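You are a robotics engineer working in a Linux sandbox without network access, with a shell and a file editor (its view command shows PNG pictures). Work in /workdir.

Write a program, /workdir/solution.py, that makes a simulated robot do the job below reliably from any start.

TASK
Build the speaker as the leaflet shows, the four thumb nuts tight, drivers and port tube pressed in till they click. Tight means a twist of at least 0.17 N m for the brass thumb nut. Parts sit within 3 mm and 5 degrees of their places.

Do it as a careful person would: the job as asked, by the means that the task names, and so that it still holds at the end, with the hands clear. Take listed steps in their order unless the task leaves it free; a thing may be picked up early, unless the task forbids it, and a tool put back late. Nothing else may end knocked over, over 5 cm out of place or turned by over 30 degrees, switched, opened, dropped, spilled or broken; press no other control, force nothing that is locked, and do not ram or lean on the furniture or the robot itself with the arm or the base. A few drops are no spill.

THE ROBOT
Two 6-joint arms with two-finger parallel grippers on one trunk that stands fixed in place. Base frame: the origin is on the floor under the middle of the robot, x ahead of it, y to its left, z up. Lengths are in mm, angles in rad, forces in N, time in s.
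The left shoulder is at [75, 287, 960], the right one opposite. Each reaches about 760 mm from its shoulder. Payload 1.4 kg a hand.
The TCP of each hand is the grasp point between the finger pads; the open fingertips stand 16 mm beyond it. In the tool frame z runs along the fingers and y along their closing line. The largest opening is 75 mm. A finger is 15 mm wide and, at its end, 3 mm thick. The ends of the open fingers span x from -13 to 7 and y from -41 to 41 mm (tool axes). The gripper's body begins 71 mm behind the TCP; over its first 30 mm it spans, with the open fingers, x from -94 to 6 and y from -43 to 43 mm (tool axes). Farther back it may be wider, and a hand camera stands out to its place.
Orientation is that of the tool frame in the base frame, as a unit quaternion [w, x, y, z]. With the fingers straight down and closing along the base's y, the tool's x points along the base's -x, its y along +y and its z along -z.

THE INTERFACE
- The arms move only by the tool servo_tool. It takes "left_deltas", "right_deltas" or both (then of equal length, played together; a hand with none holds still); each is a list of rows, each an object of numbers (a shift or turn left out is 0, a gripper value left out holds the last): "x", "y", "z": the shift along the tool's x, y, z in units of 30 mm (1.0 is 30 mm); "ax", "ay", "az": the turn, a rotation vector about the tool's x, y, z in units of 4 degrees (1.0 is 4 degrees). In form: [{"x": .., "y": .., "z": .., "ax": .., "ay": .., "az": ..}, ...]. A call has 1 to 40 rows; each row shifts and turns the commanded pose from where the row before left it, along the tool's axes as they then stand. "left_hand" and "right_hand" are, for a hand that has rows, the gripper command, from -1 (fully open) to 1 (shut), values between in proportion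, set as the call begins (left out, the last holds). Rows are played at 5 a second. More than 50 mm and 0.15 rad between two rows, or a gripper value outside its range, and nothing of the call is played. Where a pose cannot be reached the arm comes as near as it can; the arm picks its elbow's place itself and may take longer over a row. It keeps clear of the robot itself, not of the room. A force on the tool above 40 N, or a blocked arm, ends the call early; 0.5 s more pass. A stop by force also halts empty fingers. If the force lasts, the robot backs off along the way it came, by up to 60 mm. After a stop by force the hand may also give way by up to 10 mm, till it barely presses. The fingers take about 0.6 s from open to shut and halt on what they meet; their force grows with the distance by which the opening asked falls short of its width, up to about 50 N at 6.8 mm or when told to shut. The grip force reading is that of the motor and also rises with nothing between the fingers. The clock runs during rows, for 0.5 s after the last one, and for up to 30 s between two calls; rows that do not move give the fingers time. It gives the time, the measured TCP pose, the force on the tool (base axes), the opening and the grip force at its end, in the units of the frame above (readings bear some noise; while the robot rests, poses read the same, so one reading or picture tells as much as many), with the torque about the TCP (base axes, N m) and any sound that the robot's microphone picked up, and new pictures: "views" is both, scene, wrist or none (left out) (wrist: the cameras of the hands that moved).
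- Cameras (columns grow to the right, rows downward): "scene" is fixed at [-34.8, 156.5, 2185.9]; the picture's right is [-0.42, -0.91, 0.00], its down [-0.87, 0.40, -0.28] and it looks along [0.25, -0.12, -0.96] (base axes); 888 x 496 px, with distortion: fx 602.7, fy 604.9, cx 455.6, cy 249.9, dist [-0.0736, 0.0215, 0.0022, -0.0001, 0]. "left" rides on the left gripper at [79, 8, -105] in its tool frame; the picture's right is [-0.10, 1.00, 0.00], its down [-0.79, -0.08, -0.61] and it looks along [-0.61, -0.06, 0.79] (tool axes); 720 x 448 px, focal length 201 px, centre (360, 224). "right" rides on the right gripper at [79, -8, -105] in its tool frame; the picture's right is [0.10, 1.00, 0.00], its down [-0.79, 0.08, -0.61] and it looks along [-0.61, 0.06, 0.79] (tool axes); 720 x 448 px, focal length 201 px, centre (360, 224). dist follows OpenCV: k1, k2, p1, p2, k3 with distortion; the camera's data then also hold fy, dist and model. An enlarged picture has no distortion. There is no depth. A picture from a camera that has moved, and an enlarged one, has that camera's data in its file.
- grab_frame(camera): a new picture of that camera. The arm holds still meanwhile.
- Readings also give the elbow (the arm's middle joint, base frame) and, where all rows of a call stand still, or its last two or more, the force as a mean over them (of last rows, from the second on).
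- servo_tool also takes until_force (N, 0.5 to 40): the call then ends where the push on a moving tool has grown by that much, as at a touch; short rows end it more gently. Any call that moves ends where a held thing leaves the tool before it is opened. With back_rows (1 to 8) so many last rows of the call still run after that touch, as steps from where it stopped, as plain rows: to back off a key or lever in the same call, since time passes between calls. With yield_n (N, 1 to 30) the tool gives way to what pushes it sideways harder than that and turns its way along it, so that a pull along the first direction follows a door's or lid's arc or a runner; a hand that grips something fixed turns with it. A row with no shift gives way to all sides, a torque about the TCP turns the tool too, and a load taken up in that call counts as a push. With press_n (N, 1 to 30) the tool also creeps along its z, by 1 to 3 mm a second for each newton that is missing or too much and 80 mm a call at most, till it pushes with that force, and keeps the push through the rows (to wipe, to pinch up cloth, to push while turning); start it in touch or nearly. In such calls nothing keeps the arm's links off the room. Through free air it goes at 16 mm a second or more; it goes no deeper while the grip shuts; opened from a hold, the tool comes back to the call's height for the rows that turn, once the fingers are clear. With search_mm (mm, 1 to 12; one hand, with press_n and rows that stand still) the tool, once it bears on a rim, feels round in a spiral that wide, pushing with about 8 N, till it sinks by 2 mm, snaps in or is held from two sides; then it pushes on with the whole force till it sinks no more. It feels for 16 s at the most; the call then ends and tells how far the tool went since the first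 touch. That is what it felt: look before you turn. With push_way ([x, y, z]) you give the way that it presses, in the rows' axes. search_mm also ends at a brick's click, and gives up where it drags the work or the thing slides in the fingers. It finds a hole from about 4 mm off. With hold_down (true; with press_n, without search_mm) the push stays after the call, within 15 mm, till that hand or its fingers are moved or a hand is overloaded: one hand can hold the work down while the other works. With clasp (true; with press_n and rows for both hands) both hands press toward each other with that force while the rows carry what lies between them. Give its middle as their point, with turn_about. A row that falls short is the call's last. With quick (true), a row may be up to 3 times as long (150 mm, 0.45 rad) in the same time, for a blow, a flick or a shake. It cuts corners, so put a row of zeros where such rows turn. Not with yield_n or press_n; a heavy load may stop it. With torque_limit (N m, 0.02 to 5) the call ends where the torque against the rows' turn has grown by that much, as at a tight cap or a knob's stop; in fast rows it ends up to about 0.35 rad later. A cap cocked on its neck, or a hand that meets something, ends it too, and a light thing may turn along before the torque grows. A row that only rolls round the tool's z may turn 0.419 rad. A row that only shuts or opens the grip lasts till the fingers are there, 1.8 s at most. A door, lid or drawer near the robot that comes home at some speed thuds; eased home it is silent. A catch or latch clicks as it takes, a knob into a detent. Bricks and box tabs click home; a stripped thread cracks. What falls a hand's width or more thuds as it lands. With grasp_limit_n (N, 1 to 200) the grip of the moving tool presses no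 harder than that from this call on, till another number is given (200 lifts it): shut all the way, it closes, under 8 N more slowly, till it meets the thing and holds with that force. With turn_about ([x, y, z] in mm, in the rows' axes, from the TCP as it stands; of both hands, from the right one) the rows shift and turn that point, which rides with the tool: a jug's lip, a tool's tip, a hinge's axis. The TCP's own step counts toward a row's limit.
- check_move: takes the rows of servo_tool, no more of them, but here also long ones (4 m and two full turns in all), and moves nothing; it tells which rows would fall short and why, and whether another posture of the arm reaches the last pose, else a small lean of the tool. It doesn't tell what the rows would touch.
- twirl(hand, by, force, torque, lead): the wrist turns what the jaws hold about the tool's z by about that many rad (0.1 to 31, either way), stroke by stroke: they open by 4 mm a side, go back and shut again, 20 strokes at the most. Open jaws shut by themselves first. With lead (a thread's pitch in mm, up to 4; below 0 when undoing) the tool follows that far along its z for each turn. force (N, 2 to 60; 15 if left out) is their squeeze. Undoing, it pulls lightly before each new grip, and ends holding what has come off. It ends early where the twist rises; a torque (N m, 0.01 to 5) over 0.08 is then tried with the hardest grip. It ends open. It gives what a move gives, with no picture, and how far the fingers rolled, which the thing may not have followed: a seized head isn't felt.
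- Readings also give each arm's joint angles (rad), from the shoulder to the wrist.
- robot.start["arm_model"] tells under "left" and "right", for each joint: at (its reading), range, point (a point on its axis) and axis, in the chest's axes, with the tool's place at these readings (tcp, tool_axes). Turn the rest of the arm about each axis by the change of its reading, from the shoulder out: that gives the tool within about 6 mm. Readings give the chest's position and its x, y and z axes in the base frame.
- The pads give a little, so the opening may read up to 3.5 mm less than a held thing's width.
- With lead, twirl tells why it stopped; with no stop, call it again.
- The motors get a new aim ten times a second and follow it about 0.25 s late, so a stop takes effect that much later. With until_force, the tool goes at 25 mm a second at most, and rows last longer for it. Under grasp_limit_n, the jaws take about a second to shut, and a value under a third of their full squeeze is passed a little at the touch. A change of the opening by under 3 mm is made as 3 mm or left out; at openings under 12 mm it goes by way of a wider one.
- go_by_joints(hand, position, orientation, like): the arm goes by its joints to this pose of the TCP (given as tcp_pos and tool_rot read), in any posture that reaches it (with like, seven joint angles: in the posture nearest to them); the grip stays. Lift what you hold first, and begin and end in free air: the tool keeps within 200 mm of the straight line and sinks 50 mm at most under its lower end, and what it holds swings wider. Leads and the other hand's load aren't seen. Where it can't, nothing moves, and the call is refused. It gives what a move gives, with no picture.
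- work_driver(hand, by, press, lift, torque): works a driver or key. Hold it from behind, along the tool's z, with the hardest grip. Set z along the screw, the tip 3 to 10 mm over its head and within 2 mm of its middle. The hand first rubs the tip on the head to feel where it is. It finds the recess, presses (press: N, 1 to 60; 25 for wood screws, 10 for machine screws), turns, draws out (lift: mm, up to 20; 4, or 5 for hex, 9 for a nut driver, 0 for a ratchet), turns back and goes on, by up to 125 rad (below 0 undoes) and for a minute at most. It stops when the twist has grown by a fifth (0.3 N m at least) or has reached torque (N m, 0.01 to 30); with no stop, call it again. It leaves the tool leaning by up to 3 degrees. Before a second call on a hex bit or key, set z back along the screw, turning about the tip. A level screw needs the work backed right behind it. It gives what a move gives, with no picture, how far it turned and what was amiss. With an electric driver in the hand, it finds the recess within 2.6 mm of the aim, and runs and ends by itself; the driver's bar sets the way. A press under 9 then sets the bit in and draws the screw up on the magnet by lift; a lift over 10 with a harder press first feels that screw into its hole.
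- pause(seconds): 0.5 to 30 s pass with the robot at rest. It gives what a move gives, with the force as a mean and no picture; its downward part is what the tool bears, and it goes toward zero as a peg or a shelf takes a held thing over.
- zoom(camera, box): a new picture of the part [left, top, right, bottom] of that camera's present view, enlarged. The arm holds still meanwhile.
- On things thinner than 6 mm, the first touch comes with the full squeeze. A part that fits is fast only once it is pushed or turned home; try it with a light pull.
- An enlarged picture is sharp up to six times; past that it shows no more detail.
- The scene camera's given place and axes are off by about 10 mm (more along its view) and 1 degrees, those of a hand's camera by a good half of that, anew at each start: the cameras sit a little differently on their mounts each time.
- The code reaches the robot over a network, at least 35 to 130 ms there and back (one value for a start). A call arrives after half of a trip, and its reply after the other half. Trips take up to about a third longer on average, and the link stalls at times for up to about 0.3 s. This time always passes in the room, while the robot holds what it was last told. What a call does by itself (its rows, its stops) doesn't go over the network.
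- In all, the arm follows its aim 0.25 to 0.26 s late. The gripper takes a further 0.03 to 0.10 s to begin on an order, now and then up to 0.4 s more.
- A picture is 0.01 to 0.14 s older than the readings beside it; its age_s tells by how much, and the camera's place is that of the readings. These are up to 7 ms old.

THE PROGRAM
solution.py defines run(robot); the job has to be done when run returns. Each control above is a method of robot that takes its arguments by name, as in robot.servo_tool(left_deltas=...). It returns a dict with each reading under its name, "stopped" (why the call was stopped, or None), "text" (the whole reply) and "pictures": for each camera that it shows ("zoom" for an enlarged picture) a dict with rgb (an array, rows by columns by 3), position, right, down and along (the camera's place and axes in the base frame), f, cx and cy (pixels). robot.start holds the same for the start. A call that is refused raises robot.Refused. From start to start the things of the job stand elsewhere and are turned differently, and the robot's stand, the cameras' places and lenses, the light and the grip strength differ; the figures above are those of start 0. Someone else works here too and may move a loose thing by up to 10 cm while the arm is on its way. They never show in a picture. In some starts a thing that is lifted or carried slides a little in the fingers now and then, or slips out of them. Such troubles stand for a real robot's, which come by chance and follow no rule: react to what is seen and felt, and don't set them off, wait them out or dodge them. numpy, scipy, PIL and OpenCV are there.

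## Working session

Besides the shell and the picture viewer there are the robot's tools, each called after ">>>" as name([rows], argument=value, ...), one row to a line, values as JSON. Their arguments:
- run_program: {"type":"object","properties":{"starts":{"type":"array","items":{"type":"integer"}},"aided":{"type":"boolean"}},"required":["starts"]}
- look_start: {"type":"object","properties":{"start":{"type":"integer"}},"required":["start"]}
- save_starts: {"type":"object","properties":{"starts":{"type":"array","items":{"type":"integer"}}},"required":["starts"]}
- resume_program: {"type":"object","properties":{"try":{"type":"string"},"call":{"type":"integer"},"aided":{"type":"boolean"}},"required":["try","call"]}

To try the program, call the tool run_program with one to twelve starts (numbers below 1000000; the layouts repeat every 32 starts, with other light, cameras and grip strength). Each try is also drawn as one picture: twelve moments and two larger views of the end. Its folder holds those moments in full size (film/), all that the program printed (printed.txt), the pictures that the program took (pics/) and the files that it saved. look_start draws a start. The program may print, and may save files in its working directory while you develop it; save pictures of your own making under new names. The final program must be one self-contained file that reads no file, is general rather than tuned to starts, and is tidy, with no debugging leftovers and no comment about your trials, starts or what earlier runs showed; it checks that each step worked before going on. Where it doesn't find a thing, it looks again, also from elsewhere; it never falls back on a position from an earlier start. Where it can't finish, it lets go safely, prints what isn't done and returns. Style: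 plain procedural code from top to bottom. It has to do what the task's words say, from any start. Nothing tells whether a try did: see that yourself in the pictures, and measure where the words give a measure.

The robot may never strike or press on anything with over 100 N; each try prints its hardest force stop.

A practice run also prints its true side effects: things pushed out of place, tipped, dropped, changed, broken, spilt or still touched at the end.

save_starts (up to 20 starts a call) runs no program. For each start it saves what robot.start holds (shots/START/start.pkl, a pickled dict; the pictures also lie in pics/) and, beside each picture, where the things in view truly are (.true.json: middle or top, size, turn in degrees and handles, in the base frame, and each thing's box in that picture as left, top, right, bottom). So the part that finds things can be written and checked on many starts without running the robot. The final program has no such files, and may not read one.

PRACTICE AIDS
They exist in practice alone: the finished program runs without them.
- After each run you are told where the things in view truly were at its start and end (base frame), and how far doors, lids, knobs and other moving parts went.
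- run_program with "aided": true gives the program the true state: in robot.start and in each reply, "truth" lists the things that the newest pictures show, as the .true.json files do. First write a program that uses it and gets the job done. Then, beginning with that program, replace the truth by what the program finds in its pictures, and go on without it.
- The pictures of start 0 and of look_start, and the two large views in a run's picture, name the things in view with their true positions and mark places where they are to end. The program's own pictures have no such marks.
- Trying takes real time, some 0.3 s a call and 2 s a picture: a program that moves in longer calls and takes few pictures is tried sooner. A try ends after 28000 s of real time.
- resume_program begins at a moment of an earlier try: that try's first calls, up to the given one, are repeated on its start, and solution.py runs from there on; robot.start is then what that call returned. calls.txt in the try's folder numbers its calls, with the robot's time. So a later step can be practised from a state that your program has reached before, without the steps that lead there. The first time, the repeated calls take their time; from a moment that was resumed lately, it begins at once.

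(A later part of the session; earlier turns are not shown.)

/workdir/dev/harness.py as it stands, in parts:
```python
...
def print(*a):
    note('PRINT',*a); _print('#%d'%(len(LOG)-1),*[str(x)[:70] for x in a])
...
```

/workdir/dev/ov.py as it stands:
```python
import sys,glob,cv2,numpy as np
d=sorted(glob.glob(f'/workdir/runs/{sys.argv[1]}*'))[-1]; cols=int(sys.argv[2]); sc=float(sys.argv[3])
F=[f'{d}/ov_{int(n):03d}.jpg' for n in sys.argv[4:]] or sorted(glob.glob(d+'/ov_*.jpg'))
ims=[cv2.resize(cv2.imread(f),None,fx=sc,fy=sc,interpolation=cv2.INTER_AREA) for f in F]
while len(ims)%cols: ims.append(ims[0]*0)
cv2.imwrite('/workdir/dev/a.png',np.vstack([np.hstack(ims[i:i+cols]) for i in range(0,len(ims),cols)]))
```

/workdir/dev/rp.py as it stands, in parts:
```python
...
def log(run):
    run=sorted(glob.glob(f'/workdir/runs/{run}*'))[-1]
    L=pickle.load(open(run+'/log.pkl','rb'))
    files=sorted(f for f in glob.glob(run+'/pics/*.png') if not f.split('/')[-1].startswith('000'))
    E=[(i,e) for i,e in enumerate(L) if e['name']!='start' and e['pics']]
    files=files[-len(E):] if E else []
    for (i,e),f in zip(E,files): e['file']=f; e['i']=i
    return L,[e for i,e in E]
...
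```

View /workdir/runs/027_start0/film.png

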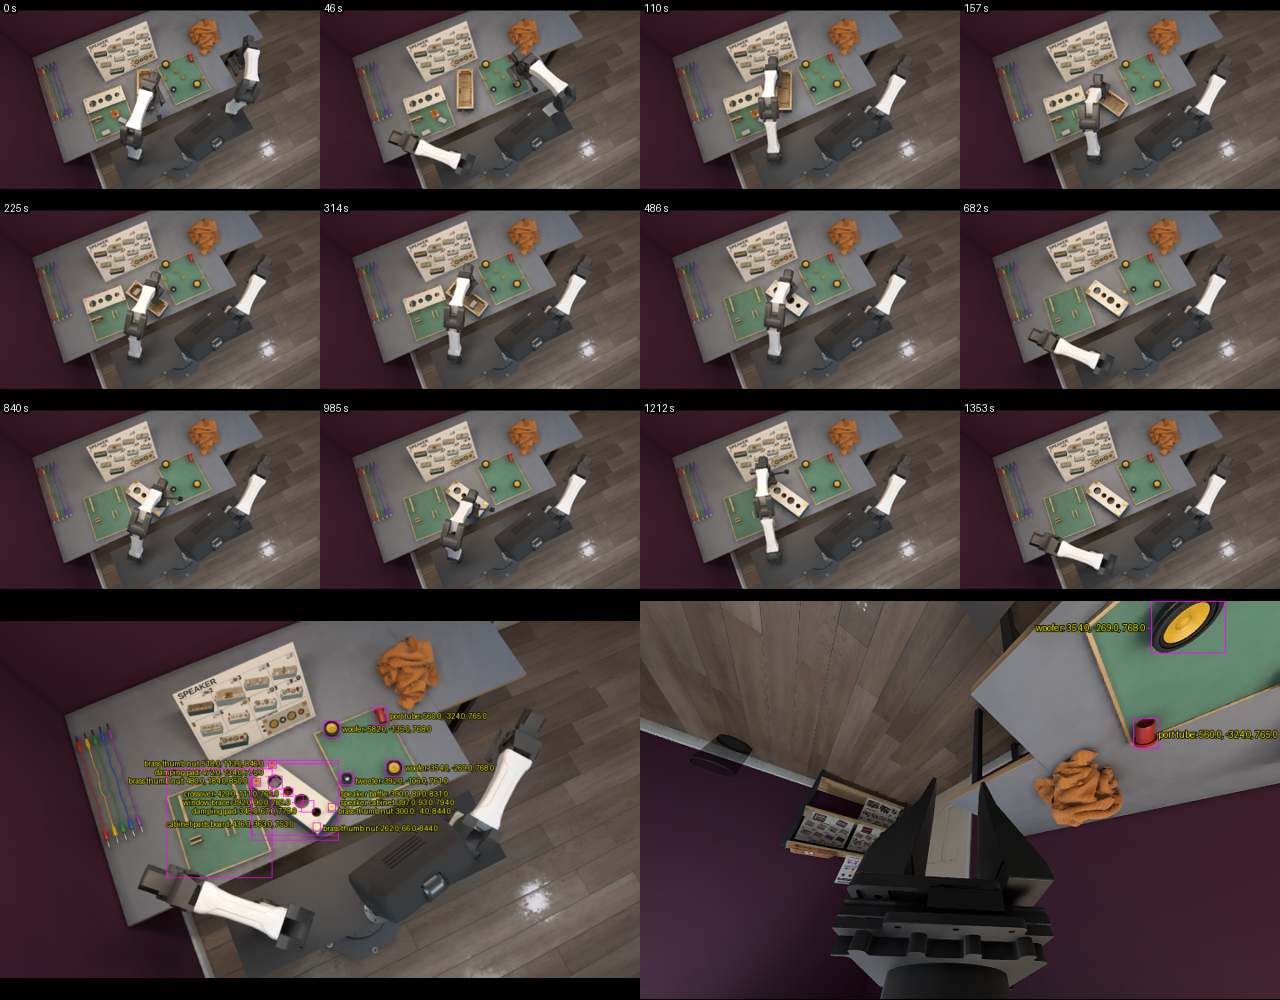

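```bash
cd /workdir; cut -c1-170 runs/027_start0/note.txt | awk '$2!="" {n=substr($2,2)+0; if(n<150) print}' | grep -v "refit cabinet 0.[789]"; grep -h "held thing" runs/027_start0/note.txt | head -2
```

```text
72 #30     parts board (428.1 366.3 746.0 y-2.0 t0.0) 
72 #30     parts board (445.9 -208.0 746.0 y0.8 t0.0) 
72 #30     cabinet (450.1 80.9 794.5 y-22.3 t0.0) placed
72 #30     baffle (514.6 362.2 768.0 y-92.1 t0.0) 
72 #30     leaflet (737.8 110.3 869.5 y2.9 t2.8) 
72 #30     window brace (401.4 451.3 782.1 y87.9 t0.6) 
72 #30     crossover (396.8 331.7 770.5 y-91.7 t0.1) 
72 #30     damping pad (327.0 297.1 768.1 y131.9 t2.3) 
72 #30     damping pad (295.1 425.6 767.6 y179.6 t1.5) 
72 #30     thumb nut (511.2 -178.9 753.3 y-3.5 t2.6) 
72 #30     thumb nut (445.7 -203.8 755.6 y-1.4 t2.2) 
72 #30     thumb nut (491.7 -81.6 755.5 y-6.4 t4.1) 
72 #30     thumb nut (386.6 -328.8 755.9 y6.7 t1.6) 
72 #30     woofer (582.1 -128.7 766.3 y-0.1 t0.9) 
72 #30     woofer (355.5 -265.5 767.7 y-1.0 t0.9) 
72 #30     tweeter (390.4 -102.9 760.5 y-3.2 t1.2) 
72 #30     port tube (560.9 -320.6 765.9 y-6.1 t85.8) 
72 #30 CHECKPOINT cabinet real 59 cpu 14
72 #30 TAKE cabinet (457.5 77.9 825.0 y-22.3 t0.0) left span 19 (476.3 119.3 813.0 y157.7 t7.0) merit 0.32 final (387.0 97.0 825.0 y-150.0 t0.0)
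103 #36 STOP servo_tool stopped in row 6 (left hand): the held thing left the tool; the commanded pose is now the measured one
103 #36 PRINT stopped in row 6 (left hand): the held thing left the tool; the commanded pose is now the measured one; trying again
103 #36 GET CLEAR F [-0.5  0.1  0.5] T [ 0.04 -0.05 -0.04] w 0.0 g 38.8 
106 #38 LOOK AGAIN
106 #39   refit baffle 0.92 n243 [0.7 -2.1 2.7|-0.2 0.9 -0.3]
106 #39   refit thumb nut 0.86 n79 [0.3 -1.8 -0.5|0.5 0.1 0.1]
106 #39   refit tweeter 0.89 n98 [0.3 -3.4 -0.3|0.8 -0.6 0.0]
106 #39 missing []
106 #39 CHECKPOINT cabinet real 80 cpu 16
106 #39 TAKE cabinet (453.7 87.8 824.9 y-23.6 t0.2) left span 19 (473.5 128.8 812.8 y156.4 t6.8) merit 0.33 final (387.0 97.0 825.0 y-150.0 t0.0)
117 #44   taken F [ 4.9 -2.6 -9. ] T [ 0.28 -0.14 -0.03] w 18.7 g 50.1 
117 #44 SET DOWN (387.0 97.0 825.0 y-150.0 t0.0)
127 #47   let go F [ 0.2 -1.7  1.3] T [0.32 0.22 0.1 ] w 18.7 g 49.9 
132 #51 CHECKPOINT cabinet real 106 cpu 18
132 #51 CHECKPOINT fill crossover real 107 cpu 19
132 #51 TAKE crossover (396.8 331.7 758.6 y-91.7 t0.1) left span 24 (392.5 331.0 786.8 y-171.7 t21.1) merit 0.75 final (426.3 115.6 757.6 y-150.2 t0.1)
143 #54   refit crossover 0.82 n149 [-2.3 -0.4 -0.4|-0.0 -0.0 -0.2]
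149 #57   taken F [-0.1 -0.7 -1.7] T [-0.02  0.01  0.01] w 22.7 g 49.9 
154 #60   refit crossover 0.72 n112 [-0.6 0.8 -4.2|0.1 0.6 -1.2]
157 #62   off 4.3 16.6 [2.8 2.5 16.6|0.3 -0.1 -0.7] F [-1. -0.  0.] w 22.3
160 #64   off 0.4 17.2 [0.3 0.0 17.2|-0.1 0.0 -0.1] F [ 0. -1. -0.] w 22.3
162 #65   off 1.1 5.9 [0.8 -0.6 6.0|-0.1 -0.2 -0.1] F [-0. -0.  0.] w 22.3
163 #66   off 1.1 0.3 [0.7 -0.8 0.3|-0.1 -0.0 -0.1] F [-1. -0.  3.] w 22.3
163 #66   let go F [-1.1 -0.3  2.8] T [ 0.08  0.15 -0.02] w 22.3 g 50.2 
168 #71   refit crossover 0.77 n74 [-0.6 0.0 0.3|-0.4 -0.1 -0.3]
168 #71 CHECKPOINT fill damping pad real 140 cpu 19
168 #71 TAKE damping pad (327.0 297.1 768.1 y131.9 t2.3) left span 30 (313.4 285.6 794.1 y-137.8 t16.1) merit 0.33 final (468.9 140.0 779.0 y-150.1 t0.3)
174 #73   refit damping pad 0.76 n135 [-2.7 0.9 -1.5|1.7 -0.1 0.4]
182 #76   taken F [ 0.2 -0.5 -0.3] T [-0.01 -0.03 -0.03] w 29.5 g 10.0 
187 #79   refit damping pad 0.73 n83 [-0.9 0.6 1.0|0.6 0.5 -1.2]
191 #81   off 1.4 14.8 [0.2 1.2 14.8|0.2 0.1 -0.4] F [-0. -1.  0.] w 29.5
193 #83   off 1.0 14.4 [0.2 0.9 14.4|-0.0 -0.4 0.1] F [-1.  0.  0.] w 29.5
195 #84   off 0.8 3.7 [0.7 -0.3 3.7|-0.1 -0.0 0.1] F [ 0. -1.  0.] w 29.5
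196 #85   off 0.9 3.7 [0.7 -0.4 3.7|-0.1 -0.0 0.1] F [ 0. -1.  1.] w 29.5
196 #85   let go F [ 0.2 -0.9  0.7] T [-0.01  0.04  0.  ] w 29.5 g 10.4 
201 #90   refit damping pad 0.65 n78 [-0.7 -0.9 -0.6|-1.0 -0.9 0.2]
201 #90 CHECKPOINT fill damping pad real 172 cpu 20
201 #90 TAKE damping pad (295.1 425.6 767.6 y179.6 t1.5) left span 30 (295.2 409.4 794.1 y-90.5 t8.5) merit 0.98 final (344.3 67.0 779.3 y-150.2 t0.3)
209 #92   refit damping pad 0.72 n129 [-1.1 -2.1 0.4|1.6 -0.0 0.6]
217 #95   taken F [-1.9 -1.6 -1.7] T [ 0.01 -0.04  0.02] w 29.9 g 5.5 
227 #99   refit damping pad 0.69 n87 [-0.7 0.6 -0.6|-2.1 -0.9 -0.5]
230 #101   off 2.3 14.1 [1.8 1.0 14.1|0.1 -0.5 -0.1] F [-1.  1.  1.] w 29.9
233 #103   off 1.5 14.1 [1.3 -0.1 14.1|0.0 -0.2 -0.2] F [-0.  0. -0.] w 29.9
235 #105   off 0.8 13.7 [0.2 -0.7 13.7|-0.1 0.1 -0.0] F [-0.  0.  0.] w 29.9
237 #106   off 0.5 3.4 [-0.4 -0.2 3.4|0.0 0.2 0.1] F [ 1. -1.  0.] w 29.9
238 #107   off 0.6 3.4 [-0.4 -0.3 3.4|0.0 0.2 0.1] F [-0.  0.  0.] w 29.9
238 #107   let go F [-0.1  0.1  0.1] T [0.01 0.01 0.04] w 29.9 g 6.0 
242 #112   refit damping pad 0.69 n98 [-1.0 0.9 -0.2|1.4 0.4 0.1]
242 #112 CHECKPOINT fill window brace real 212 cpu 21
242 #112 TAKE window brace (401.4 451.3 782.1 y87.9 t0.6) left span 9 (401.6 452.9 817.0 y-92.1 t7.5) merit 0.98 final (390.0 94.9 789.1 y-60.1 t0.1)
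252 #115   refit window brace 0.84 n148 [-0.2 -1.1 -0.0|-0.3 -0.1 0.0]
259 #118   taken F [-0.1 -0.5 -0.5] T [ 0.03 -0.01  0.03] w 8.3 g 49.8 
267 #121   refit window brace 0.76 n101 [-0.1 0.4 -0.6|0.2 -0.0 -0.3]
270 #123   off 1.4 73.9 [0.8 1.0 73.9|0.3 0.2 0.1] F [-0. -0. -0.] w 8.3
272 #125   off 1.9 74.2 [0.1 1.8 74.2|0.1 -0.1 -0.0] F [-1. -1.  0.] w 8.3
275 #127   off 1.1 72.1 [1.0 0.1 72.1|-0.2 -0.1 -0.1] F [ 0. -0.  1.] w 8.3
277 #129   off 1.0 74.1 [0.8 0.0 74.1|-0.1 -0.2 -0.1] F [-0.  1.  1.] w 8.3
280 #130   off 0.9 69.5 [0.2 0.7 69.5|0.3 0.3 -0.2] F [ 1. -0.  6.] w 8.3
281 #132   refit window brace 0.72 n98 [-0.0 0.0 0.1|-0.1 0.1 0.0]
284 #134   off 0.7 75.4 [-0.6 0.1 75.4|-0.0 0.0 -0.1] F [ 0.  0. -0.] w 8.3
286 #136   off 0.7 73.3 [-0.5 0.4 73.3|0.1 -0.0 -0.0] F [ 1. -0.  0.] w 8.3
288 #137   off 1.3 69.4 [-0.2 1.0 69.4|0.4 0.3 -0.1] F [ 2. -1.  6.] w 8.3
290 #139   refit window brace 0.72 n96 [-0.1 -0.1 -0.0|-0.1 0.1 -0.0]
292 #141   off 0.9 74.8 [-0.7 -0.2 74.8|-0.1 0.1 0.2] F [ 1. -1.  1.] w 8.3
295 #143   off 0.4 73.5 [-0.1 0.3 73.5|-0.0 -0.1 0.1] F [ 0. -0.  0.] w 8.3
297 #144   off 0.8 69.2 [-0.4 0.6 69.2|0.0 0.1 0.2] F [ 3. -2.  7.] w 8.3
299 #146   refit window brace 0.72 n96 [0.0 0.0 0.0|0.0 -0.1 -0.1]
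301 #148   off 0.1 73.7 [-0.0 0.0 73.7|-0.0 0.0 0.1] F [ 0. -0.  0.] w 8.3
304 #149   off 1.9 68.9 [-0.4 1.5 68.9|0.5 0.3 0.1] F [ 0. -1.  6.] w 8.3
103 #36 STOP servo_tool stopped in row 6 (left hand): the held thing left the tool; the commanded pose is now the measured one
103 #36 PRINT stopped in row 6 (left hand): the held thing left the tool; the commanded pose is now the measured one; trying again
```

```bash
cd /workdir; cut -c1-170 runs/027_start0/note.txt | awk '$2!="" {n=substr($2,2)+0; if(n>=30 && n<52) print}' | grep -v "#30    "; cut -c1-150 runs/027_start0/note.txt | awk '$2!="" {n=substr($2,2)+0; if(n>=150 && n<300) print}' | grep -v "refit cabinet 0.[789]" | grep -v "refit window"; cd dev; python3 - <<'E'
from rp import *
L,E=log('027_start0')
for i in range(33,38):
    e=L[i]; s=e['state']; print(i,e['name'],len(e['kw'].get('left_deltas',[])),s['left_tcp_pos'],s['left_width'],s['left_grasp_force'],s['left_force'])
E
```

```text
72 #30 CHECKPOINT cabinet real 59 cpu 14
72 #30 TAKE cabinet (457.5 77.9 825.0 y-22.3 t0.0) left span 19 (476.3 119.3 813.0 y157.7 t7.0) merit 0.32 final (387.0 97.0 825.0 y-150.0 t0.0)
97 #33   refit cabinet 0.82 n345 [1.1 -0.4 -0.6|0.1 0.3 0.0]
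103 #36 STOP servo_tool stopped in row 6 (left hand): the held thing left the tool; the commanded pose is now the measured one
103 #36 PRINT stopped in row 6 (left hand): the held thing left the tool; the commanded pose is now the measured one; trying again
103 #36 GET CLEAR F [-0.5  0.1  0.5] T [ 0.04 -0.05 -0.04] w 0.0 g 38.8 
106 #38 LOOK AGAIN
106 #39   refit baffle 0.92 n243 [0.7 -2.1 2.7|-0.2 0.9 -0.3]
106 #39   refit thumb nut 0.86 n79 [0.3 -1.8 -0.5|0.5 0.1 0.1]
106 #39   refit tweeter 0.89 n98 [0.3 -3.4 -0.3|0.8 -0.6 0.0]
106 #39 missing []
106 #39 CHECKPOINT cabinet real 80 cpu 16
106 #39 TAKE cabinet (453.7 87.8 824.9 y-23.6 t0.2) left span 19 (473.5 128.8 812.8 y156.4 t6.8) merit 0.33 final (387.0 97.0 825.0 y-150.0 t0.0)
110 #41   refit cabinet 0.84 n347 [0.2 0.6 -0.3|0.0 0.0 0.0]
117 #44   taken F [ 4.9 -2.6 -9. ] T [ 0.28 -0.14 -0.03] w 18.7 g 50.1 
117 #44 SET DOWN (387.0 97.0 825.0 y-150.0 t0.0)
127 #47   let go F [ 0.2 -1.7  1.3] T [0.32 0.22 0.1 ] w 18.7 g 49.9 
132 #51   refit cabinet 0.89 n369 [0.3 -3.9 0.1|0.1 0.0 -0.2]
132 #51 CHECKPOINT cabinet real 106 cpu 18
132 #51 CHECKPOINT fill crossover real 107 cpu 19
132 #51 TAKE crossover (396.8 331.7 758.6 y-91.7 t0.1) left span 24 (392.5 331.0 786.8 y-171.7 t21.1) merit 0.75 final (426.3 115.6 757.6 y-150.2 t0.1)
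308 #153   off 1.0 72.8 [0.8 0.3 72.8|-0.3 0.0 -0.1] F [ 1. -0.  1.] w 8.3
310 #155   off 0.7 73.7 [0.1 0.5 73.7|-0.0 -0.1 -0.3] F [ 1. -1.  0.] w 8.3
312 #156   off 0.6 69.4 [-0.3 -0.0 69.4|0.2 0.1 -0.2] F [ 3. -1.  6.] w 8.3
316 #160   off 2.1 74.4 [-1.9 0.0 74.4|0.2 0.1 0.2] F [1. 0. 0.] w 8.3
319 #162   off 1.0 73.7 [-0.7 -0.3 73.7|-0.1 0.1 0.3] F [ 0. -1.  0.] w 8.3
322 #164   off 1.0 75.1 [-0.6 0.5 75.1|-0.0 0.1 -0.3] F [ 1. -1. -0.] w 8.3
324 #165   off 0.9 69.5 [0.1 0.7 69.5|0.3 0.2 -0.2] F [ 3. -2.  8.] w 8.3
328 #169   off 1.2 74.9 [0.4 0.9 74.9|0.1 -0.0 -0.4] F [1. 0. 0.] w 8.3
330 #171   off 1.1 72.7 [0.9 0.3 72.7|-0.0 -0.1 0.1] F [ 0. -1. -0.] w 8.3
333 #173   off 0.6 73.9 [-0.1 0.5 73.9|0.1 -0.0 0.2] F [ 0. -1.  1.] w 8.3
335 #174   off 2.2 66.0 [-1.9 -0.5 66.0|0.2 0.0 0.3] F [ 2. -3.  4.] w 8.3
339 #178   off 1.6 73.2 [-1.3 -0.7 73.2|-0.1 -0.1 0.1] F [-0.  1. -1.] w 8.3
342 #180   off 1.5 75.0 [-1.2 0.7 75.0|0.1 0.0 0.1] F [ 0. -0.  0.] w 8.3
344 #182   off 0.3 73.2 [0.1 -0.2 73.2|-0.1 -0.0 0.0] F [ 0. -1.  1.] w 8.3
346 #183   off 1.8 69.3 [0.8 1.5 69.3|0.2 0.1 0.0] F [ 3. -1.  6.] w 8.3
350 #187   off 0.5 74.1 [0.0 0.3 74.1|-0.1 0.2 -0.3] F [ 0. -1.  1.] w 8.3
353 #188   off 1.6 69.2 [-1.3 0.2 69.2|0.3 0.3 -0.2] F [ 1. -1.  5.] w 8.3
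357 #192   off 1.5 74.3 [-1.4 0.5 74.3|0.2 -0.2 0.0] F [-0. -0. -0.] w 8.3
359 #194   off 1.6 73.5 [1.5 0.3 73.5|-0.1 0.0 -0.0] F [-0.  0. -1.] w 8.3
362 #196   off 0.6 74.2 [0.3 -0.4 74.2|-0.1 0.0 -0.0] F [ 1. -1. -1.] w 8.3
364 #197   off 0.8 69.5 [0.6 -0.1 69.5|0.2 0.2 -0.1] F [ 1. -2.  5.] w 8.3
368 #201   off 0.8 75.9 [-0.4 0.5 75.9|0.2 0.3 0.1] F [-2.  1. -1.] w 8.3
371 #203   off 1.3 75.1 [-0.4 1.1 75.1|0.2 -0.1 -0.1] F [ 1. -1.  1.] w 8.3
373 #205   off 0.6 74.3 [-0.0 0.4 74.3|0.2 -0.2 -0.1] F [ 0. -1.  1.] w 8.3
376 #206   off 1.4 69.8 [-0.1 1.3 69.8|0.2 -0.1 0.0] F [ 2. -2.  7.] w 8.3
377 #207 PRINT the window brace does not go in; trying again
377 #207 GET CLEAR F [-1.7  1.3 -1.1] T [-0.05  0.   -0.01] w 8.3 g 50.0 
379 #208 SET DOWN (401.2 450.2 782.1 y87.9 t0.2)
391 #212   let go F [-2.  -0.5  1.2] T [-0.04  0.01  0.05] w 8.3 g 49.8 
395 #216 LOOK AGAIN
395 #217   refit baffle 0.92 n230 [1.0 -2.2 -0.1|-0.7 -0.4 -0.7]
395 #217 missing []
395 #217 CHECKPOINT fill window brace real 401 cpu 25
395 #217 TAKE window brace (402.3 450.9 782.3 y87.7 t0.2) left span 9 (402.5 452.6 817.2 y-92.3 t7.2) merit 0.98 final (390.6 94.2 788.7 y-60.1 t0.3)
404 #222   taken F [-0.6 -0.4 -1.1] T [ 0.   -0.04  0.01] w 8.3 g 49.8 
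416 #227   off 2.1 74.9 [1.2 1.3 74.9|0.5 -0.1 -0.2] F [0. 0. 1.] w 7.9
418 #229   off 0.6 73.5 [0.3 0.3 73.5|-0.2 0.1 -0.2] F [ 1. -0.  0.] w 7.9
420 #230   off 0.3 65.3 [0.1 -0.2 65.3|0.1 0.1 -0.1] F [ 1. -1.  5.] w 7.9
424 #234   off 1.0 74.0 [0.4 -0.7 74.0|0.2 0.1 -0.0] F [ 2. -2.  1.] w 7.9
427 #236   off 1.0 74.7 [-0.3 0.8 74.7|0.1 0.2 0.1] F [-1.  0.  0.] w 7.9
430 #238   off 2.2 72.6 [1.7 -0.8 72.6|-0.2 -0.3 0.1] F [ 1. -0.  0.] w 7.9
432 #240   off 0.6 74.9 [-0.4 0.4 74.9|-0.1 0.1 -0.0] F [0. 0. 0.] w 7.9
434 #241   off 0.5 59.9 [0.0 -0.5 59.9|-0.0 -0.0 -0.1] F [-0. -0.  0.] w 7.9
437 #242   off 1.6 -0.1 [-0.2 -1.4 -0.1|-0.2 0.0 -0.0] F [ 0. -1.  4.] w 7.9
437 #242   let go F [ 0.4 -1.2  3.9] T [-0.09  0.01  0.02] w 7.9 g 50.4 
442 #247 CHECKPOINT fill baffle real 453 cpu 27
442 #247 TAKE baffle (514.6 362.2 774.0 y-92.1 t0.0) left span 17 (513.2 362.8 779.4 y177.9 t7.0) merit 0.94 final (389.0 93.1 836.9 y-150.1 t0.2)
447 #249   refit baffle 0.88 n358 [1.8 0.1 -0.3|-0.3 -0.0 -0.2]
453 #252   taken F [-2.7 -0.6 -2.7] T [ 0.01 -0.01  0.  ] w 20.5 g 49.9 
458 #255   refit baffle 0.85 n309 [-0.7 -0.7 -0.7|0.4 0.4 -0.4]
461 #257   off 1.4 30.2 [0.2 0.3 30.2|0.5 0.2 -0.4] F [ 1. -0. -2.] w 20.5
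464 #259   off 1.5 29.7 [-0.5 0.4 29.7|0.2 0.1 -0.3] F [-1.  1. -2.] w 20.5
466 #261   off 1.9 28.6 [1.0 1.4 28.6|0.3 0.0 -0.1] F [ 0. -0. -3.] w 20.5
469 #263   off 0.9 28.6 [-0.3 0.4 28.6|-0.1 0.2 -0.2] F [ 1. -0. -1.] w 20.5
471 #264   off 0.8 22.0 [-0.1 -0.3 22.0|-0.2 0.2 -0.2] F [1. 1. 0.] w 20.2
472 #266   refit baffle 0.85 n308 [-0.2 -0.0 -0.0|-0.1 0.4 0.0]
474 #268   refit cabinet 0.57 n75 [0.2 -0.2 0.1|0.0 -0.0 -0.1]
474 #268   off 0.7 26.6 [0.2 -0.6 26.6|-0.0 -0.1 0.0] F [-0. -1. -1.] w 20.2
476 #269   off 1.0 22.2 [0.1 -0.8 22.2|-0.1 -0.1 -0.1] F [1. 0. 0.] w 20.2
478 #271   refit baffle 0.86 n311 [0.0 -0.0 -0.1|-0.1 0.2 -0.0]
480 #273   refit cabinet 0.61 n91 [-0.8 -1.0 -0.4|0.0 0.0 -0.1]
480 #273   off 1.4 27.9 [-1.3 -0.3 27.9|-0.2 -0.0 0.0] F [-0.  0. -2.] w 20.2
483 #275   off 0.7 28.5 [-0.0 0.6 28.5|-0.1 -0.2 0.0] F [-0.  0. -1.] w 20.2
485 #276   off 1.0 19.3 [-0.2 -0.9 19.3|0.1 -0.1 -0.1] F [ 1. -1. -0.] w 20.2
486 #277   off 1.2 0.3 [-0.4 -1.0 0.3|0.2 -0.0 -0.1] F [ 0.  0. -2.] w 20.2
486 #277   let go F [ 0.   0.  -1.5] T [-0.13  0.05  0.03] w 20.2 g 50.0 
491 #281   refit baffle 0.86 n330 [1.4 1.4 0.6|-0.6 0.2 -0.1]
491 #281 CHECKPOINT fill thumb nut real 513 cpu 28
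491 #281 TAKE thumb nut (491.2 -81.4 763.0 y-6.4 t4.1) right span 23.9 (491.8 -82.3 770.0 y-51.3 t3.9) merit 0.91 final (300.3 -3.9 857.0 y59.8 t0.3)
509 #285   refit thumb nut 0.84 n75 [0.1 1.8 -0.5|1.9 3.8 1.1]
515 #288   taken F [-2.4 -1.8 -1.1] T [ 0.01 -0.02  0.01] w 22.7 g 49.9 
520 #290   refit baffle 0.81 n156 [0.1 -1.7 0.9|0.0 0.0 -0.1]
520 #291   refit thumb nut 0.73 n45 [-0.6 -1.2 0.0|0.8 -0.2 0.0]
523 #293   refit baffle 0.76 n123 [-0.7 0.2 0.2|0.0 -0.1 0.1]
523 #293   off 1.4 13.2 [-1.2 -0.2 13.2|-0.1 0.3 0.2] F [ 0. -1.  1.] w 22.7
526 #295   refit baffle 0.76 n120 [0.3 -0.2 -0.1|-0.1 -0.0 -0.1]
526 #295   off 0.7 10.7 [0.0 0.7 10.7|-0.2 0.1 0.3] F [0. 0. 0.] w 22.7
527 #296   off 0.3 6.3 [0.0 0.2 6.3|-0.1 -0.1 0.3] F [1. 1. 5.] w 22.7
529 #298   refit thumb nut 0.73 n45 [-0.0 -0.2 0.2|-0.1 0.1 0.0]
33 zoom 0 [480.3, 112.7, 868.1] 33.1 0.0 [0.5, 0.8, 0.4]
34 servo_tool 13 [481.3, 113.6, 812.5] 33.1 0.0 [-1.1, -0.3, 0.3]
35 servo_tool 2 [481.8, 114.0, 811.6] 18.7 49.6 [-0.9, 0.0, 0.6]
36 servo_tool 6 [483.3, 118.2, 856.5] 0.0 38.8 [-0.5, 0.1, 0.5]
37 servo_tool 2 [483.5, 118.7, 856.1] 10.1 0.0 [0.8, -1.2, 0.4]
```

```bash
cd /workdir; cut -c1-150 runs/027_start0/note.txt | awk '$2!="" {n=substr($2,2)+0; if(n>=298 && n<752) print}' | grep -v "refit baffle 0.[789]" | grep -v "refit thumb nut 0.[789].*0\.[0-9]|" | grep -v STOP;  grep STOP runs/027_start0/note.txt | cut -c1-200
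```

```text
531 #300   off 0.5 9.6 [0.1 0.5 9.6|0.0 -0.2 0.0] F [ 1.  1. -0.] w 22.7
533 #301   off 1.0 1.8 [-0.6 -0.7 1.8|-0.2 0.1 0.0] F [ 0.  0. -0.] w 22.7
534 #302   off 1.1 0.5 [-0.7 -0.7 0.5|-0.2 0.2 0.0] F [-0. -0.  3.] w 22.7
534 #302   let go F [-0.3 -0.2  3.4] T [ 0.04 -0.03  0.  ] w 22.7 g 50.2 
538 #307 CHECKPOINT fill thumb nut real 559 cpu 29
538 #307 TAKE thumb nut (511.1 -178.6 760.8 y-3.5 t2.6) right span 23.9 (511.6 -181.4 767.5 y-78.4 t12.4) merit 0.35 stop (313.2 -126.8 764.5 y45.0 t2
544 #309   refit thumb nut 0.83 n74 [-0.2 -1.0 2.5|2.4 1.3 2.0]
550 #312   taken F [-0.6  0.5 -0.4] T [-0.01 -0.02 -0.01] w 22.7 g 50.2 
550 #312 SET DOWN (313.2 -126.8 764.5 y45.0 t20.0)
559 #316   let go F [-1.2 -1.   2.2] T [ 0.04 -0.02  0.04] w 22.7 g 50.0 
563 #320 CHECKPOINT fill thumb nut real 583 cpu 31
563 #320 TAKE thumb nut (307.4 -130.2 762.5 y43.7 t0.3) left span 23.9 (305.9 -130.6 769.4 y13.7 t7.3) merit 0.87 final (475.4 187.4 859.2 y-120.2 t0.
585 #326   taken F [ 0.6  0.2 -0.7] T [-0.02  0.02  0.  ] w 22.0 g 50.5 
594 #331   off 0.6 13.3 [-0.5 0.3 13.3|0.2 0.2 0.2] F [-4.  2.  0.] w 22.0
596 #332   off 1.2 2.4 [-0.7 -1.0 2.4|0.0 0.1 0.2] F [ 4. -2. -0.] w 22.0
597 #333   off 1.5 -0.5 [-0.3 -1.4 -0.5|-0.1 0.2 0.2] F [ 1. -2.  1.] w 22.0
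597 #333   let go F [ 1.  -1.5  1. ] T [0.3  0.24 0.05] w 22.0 g 49.9 
601 #338 CHECKPOINT fill thumb nut real 621 cpu 31
601 #338 TAKE thumb nut (445.8 -203.6 763.1 y-1.4 t2.2) right span 23.9 (445.1 -204.7 770.0 y-121.3 t5.3) merit 0.94 final (261.8 64.5 855.4 y45.0 t0.
618 #342   refit thumb nut 0.03 n2 [2.1 -10.2 -0.6|-0.2 0.0 0.0]
618 #342 PRINT the thumb nut is not where it was; trying again
618 #342 GET CLEAR F [-0.1  0.3  0.7] T [-0.03  0.03 -0.01] w 37.8 g 0.1 
620 #343 LOOK AGAIN
620 #344   refit tweeter 0.88 n98 [0.3 1.4 0.4|-1.1 -0.5 0.1]
620 #344   refit port tube 0.91 n146 [1.9 3.8 -0.7|-0.2 -0.9 1.2]
620 #344 missing []
620 #344 CHECKPOINT fill thumb nut real 634 cpu 32
620 #344 TAKE thumb nut (509.5 -183.3 761.6 y-6.8 t1.4) right span 23.9 (509.7 -184.7 768.6 y-81.8 t6.1) merit 0.93 final (261.8 64.5 855.4 y45.0 t0.5
630 #349   taken F [-0.1 -0.4 -0.4] T [-0.02  0.    0.  ] w 21.2 g 49.5 
638 #354   off 1.9 12.0 [-1.8 -0.6 12.0|0.0 0.2 -0.1] F [0. 0. 0.] w 21.2
641 #356   off 0.7 10.6 [-0.6 -0.3 10.6|0.3 -0.0 -0.1] F [ 0.  0. -1.] w 21.2
643 #357   off 0.9 0.6 [-0.8 -0.2 0.6|-0.1 0.1 -0.2] F [1. 0. 2.] w 21.2
644 #358   off 0.9 0.6 [-0.8 -0.3 0.6|-0.1 0.1 -0.2] F [0. 2. 3.] w 21.2
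644 #358   let go F [0.2 1.7 2.8] T [ 0.03  0.04 -0.01] w 21.2 g 50.3 
648 #363 CHECKPOINT fill thumb nut real 668 cpu 33
648 #363 TAKE thumb nut (386.5 -328.6 763.4 y6.7 t1.6) right span 23.9 (387.4 -329.7 770.4 y126.7 t5.9) merit 0.31 stop (400.8 -36.8 756.5 y-45.0 t20.
656 #365   refit thumb nut 0.80 n71 [-1.5 -0.3 -1.1|0.9 1.0 0.0]
662 #368   taken F [-1.   1.9 -0.3] T [-0.05 -0.01  0.01] w 22.3 g 49.9 
662 #368 SET DOWN (400.8 -36.8 756.5 y-45.0 t20.0)
667 #370   refit thumb nut 0.69 n40 [-0.4 0.3 -0.4|-0.2 -0.2 0.0]
670 #372   let go F [-0.2 -1.7  1.6] T [0.   0.04 0.07] w 22.0 g 50.6 
674 #376 CHECKPOINT fill thumb nut real 692 cpu 35
674 #376 TAKE thumb nut (402.9 -38.7 754.7 y-40.9 t1.1) left span 23.9 (399.0 -43.1 760.1 y-130.4 t29.3) merit 0.52 final (515.1 120.2 858.7 y-15.0 t0
689 #379   refit thumb nut 0.84 n75 [0.8 -0.8 1.4|1.7 -0.2 0.5]
695 #382   taken F [ 0.7  1.2 -1.2] T [-0.01  0.01  0.04] w 22.3 g 49.8 
703 #387   off 1.7 14.3 [0.2 1.6 14.3|0.2 0.2 -0.5] F [-0. -0.  0.] w 22.3
706 #389   off 1.7 12.6 [0.4 1.6 12.6|0.0 -0.1 -0.3] F [-0. -0.  0.] w 22.3
708 #391   off 1.3 8.0 [1.1 -0.4 8.0|-0.1 -0.4 -0.1] F [ 1. -1.  0.] w 22.3
711 #393   off 0.4 11.1 [-0.1 -0.3 11.1|-0.1 -0.1 0.3] F [ 0. -1. -0.] w 22.3
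713 #394   off 1.7 6.3 [-0.8 1.4 6.3|0.3 0.3 0.1] F [ 0. -1.  4.] w 22.3
717 #398   off 0.2 12.6 [0.2 -0.1 12.6|-0.0 0.1 0.0] F [0. 1. 1.] w 22.3
718 #399   off 2.0 6.3 [-1.3 1.4 6.3|0.2 0.4 -0.0] F [2. 0. 1.] w 22.3
722 #403   off 0.7 10.9 [-0.0 0.7 10.9|-0.1 0.0 0.1] F [-0. -0. -0.] w 22.3
724 #404   off 1.9 6.0 [-1.2 1.2 6.0|0.4 0.4 0.1] F [ 2. -1.  4.] w 22.3
728 #408   off 0.8 10.8 [-0.7 0.3 10.8|-0.0 0.2 -0.1] F [-0.  0. -1.] w 22.3
730 #409   off 2.2 6.2 [-1.1 1.8 6.2|0.2 0.3 -0.1] F [ 1. -0.  4.] w 22.3
734 #413   off 0.5 10.3 [-0.2 0.5 10.3|-0.1 -0.0 -0.1] F [0. 0. 0.] w 22.3
736 #414   off 1.6 6.2 [-1.2 0.8 6.2|0.3 0.2 -0.1] F [-0. -0.  4.] w 22.3
740 #418   off 1.1 10.9 [-0.9 -0.6 10.9|0.0 0.0 0.2] F [0. 0. 1.] w 22.3
742 #420   off 1.1 10.2 [-0.9 -0.6 10.2|-0.1 -0.2 -0.0] F [-4.  1.  0.] w 22.3
745 #422   off 0.7 8.7 [0.6 -0.3 8.7|-0.1 -0.2 -0.2] F [ 0.  0. -0.] w 22.3
747 #423   off 2.1 6.1 [-0.1 2.0 6.1|0.4 0.4 -0.2] F [-0.  1.  2.] w 22.3
751 #427   off 1.6 12.3 [0.2 1.6 12.3|-0.1 0.1 -0.0] F [-0.  0.  0.] w 22.3
753 #429   refit baffle 0.68 n111 [0.1 -0.2 0.0|-0.0 -0.0 -0.0]
753 #429   off 1.0 10.9 [0.7 0.7 10.9|-0.1 -0.1 -0.0] F [-0. -0.  0.] w 22.3
755 #430   off 2.4 6.1 [-1.4 1.7 6.1|0.3 0.3 -0.1] F [ 1. -1.  4.] w 22.3
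759 #434   off 1.8 11.4 [-1.8 -0.3 11.4|0.1 -0.0 0.2] F [0. 0. 1.] w 22.3
762 #436   off 0.9 10.4 [-0.9 -0.2 10.4|0.0 -0.2 -0.0] F [-0.  0.  1.] w 22.3
763 #437   off 2.8 6.2 [-0.7 2.6 6.2|0.2 0.4 0.0] F [ 0. -0. -0.] w 22.3
767 #441   refit baffle 0.69 n112 [0.7 1.2 0.1|0.0 0.0 0.3]
767 #441   off 3.0 8.1 [2.9 0.8 8.1|-0.1 0.0 -0.3] F [-3.  1. -1.] w 22.3
770 #443   refit baffle 0.69 n113 [-0.1 -0.2 0.1|-0.0 -0.0 -0.1]
770 #443   off 1.1 11.6 [-0.8 0.8 11.6|0.1 0.0 -0.0] F [0. 1. 0.] w 22.3
772 #445   off 0.8 11.8 [-0.7 -0.2 11.8|-0.1 0.2 -0.0] F [-0.  0.  0.] w 22.3
774 #446   off 2.1 6.2 [-2.0 -0.3 6.2|0.0 0.4 -0.0] F [0. 0. 4.] w 22.3
778 #450   refit baffle 0.69 n115 [-0.2 -0.1 0.0|0.1 0.0 -0.0]
778 #450   off 1.2 10.0 [-0.8 -0.8 10.0|0.2 -0.1 0.1] F [ 0. -0. -0.] w 22.3
781 #452   off 0.4 11.0 [0.3 0.2 11.0|-0.1 -0.0 0.1] F [-1. -0.  0.] w 22.3
783 #453   off 2.5 3.4 [2.4 -0.3 3.4|0.1 -0.1 0.0] F [ 1. -2.  1.] w 22.3
784 #454   off 1.6 -0.1 [1.5 -0.7 -0.1|-0.0 0.0 -0.1] F [-3.  1.  1.] w 22.3
784 #454   let go F [-2.6  1.   1.4] T [ 0.09  0.04 -0.02] w 22.3 g 50.1 
788 #459   refit thumb nut 0.84 n77 [-1.9 -0.7 1.3|0.3 0.6 -0.6]
788 #459 CHECKPOINT tighten real 838 cpu 38
814 #475 tight False
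814 #475 CHECKPOINT tighten real 880 cpu 38
911 #506   refit thumb nut 0.80 n70 [-0.1 0.3 -1.0|-0.0 0.1 -0.0]
911 #506 tight True
911 #506 CHECKPOINT tighten real 1035 cpu 38
1005 #535 tight True
1005 #535 CHECKPOINT tighten real 1149 cpu 39
1333 #750 tight False
1333 #750 CHECKPOINT tighten real 1499 cpu 40
1333 #750 PRINT a thumb nut is out of reach; trying again
1333 #750 GET CLEAR F [-0.7 -0.4 -0.6] T [ 0.03 -0.01  0.02] w 38.2 g 0.0 
1334 #751 LOOK AGAIN
103 #36 STOP servo_tool stopped in row 6 (left hand): the held thing left the tool; the commanded pose is now the measured one
800 #464 STOP servo_tool stopped in row 8 (left hand): the torque grew by the amount asked; the commanded pose is now the measured one
902 #498 STOP servo_tool stopped in row 7 (left hand): the torque grew by the amount asked; the commanded pose is now the measured one
997 #529 STOP servo_tool stopped in row 14 (left hand): the torque grew by the amount asked; the commanded pose is now the measured one
```

```bash
cd /workdir; ls runs/027_start0/ov_4[0-5]*.jpg | tr '\n' ' ' | sed 's/runs.027_start0.ov_//g'; python3 dev/ov.py 027_start0 2 1 449 452 458 459
```

```text
401.jpg 403.jpg 406.jpg 408.jpg 411.jpg 413.jpg 416.jpg 418.jpg 420.jpg 422.jpg 425.jpg 427.jpg 429.jpg 432.jpg 434.jpg 436.jpg 439.jpg 441.jpg 443.jpg 445.jpg 448.jpg 450.jpg 452.jpg 458.jpg 459.jpg [ WARN:0@0.022] global loadsave.cpp:275 findDecoder imread_('/workdir/runs/027_start0/ov_449.jpg'): can't open/read file: check file path/integrity
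Traceback (most recent call last):
  File "/workdir/dev/ov.py", line 4, in <module>
    ims=[cv2.resize(cv2.imread(f),None,fx=sc,fy=sc,interpolation=cv2.INTER_AREA) for f in F]
         ~~~~~~~~~~^^^^^^^^^^^^^^^^^^^^^^^^^^^^^^^^^^^^^^^^^^^^^^^^^^^^^^^^^^^^^
cv2.error: OpenCV(4.12.0) /io/opencv/modules/imgproc/src/resize.cpp:4208: error: (-215:Assertion failed) !ssize.empty() in function 'resize'
```

```bash
cd /workdir; python3 dev/ov.py 027_start0 2 1 448 452 458 459
```

```text
(no output)
```

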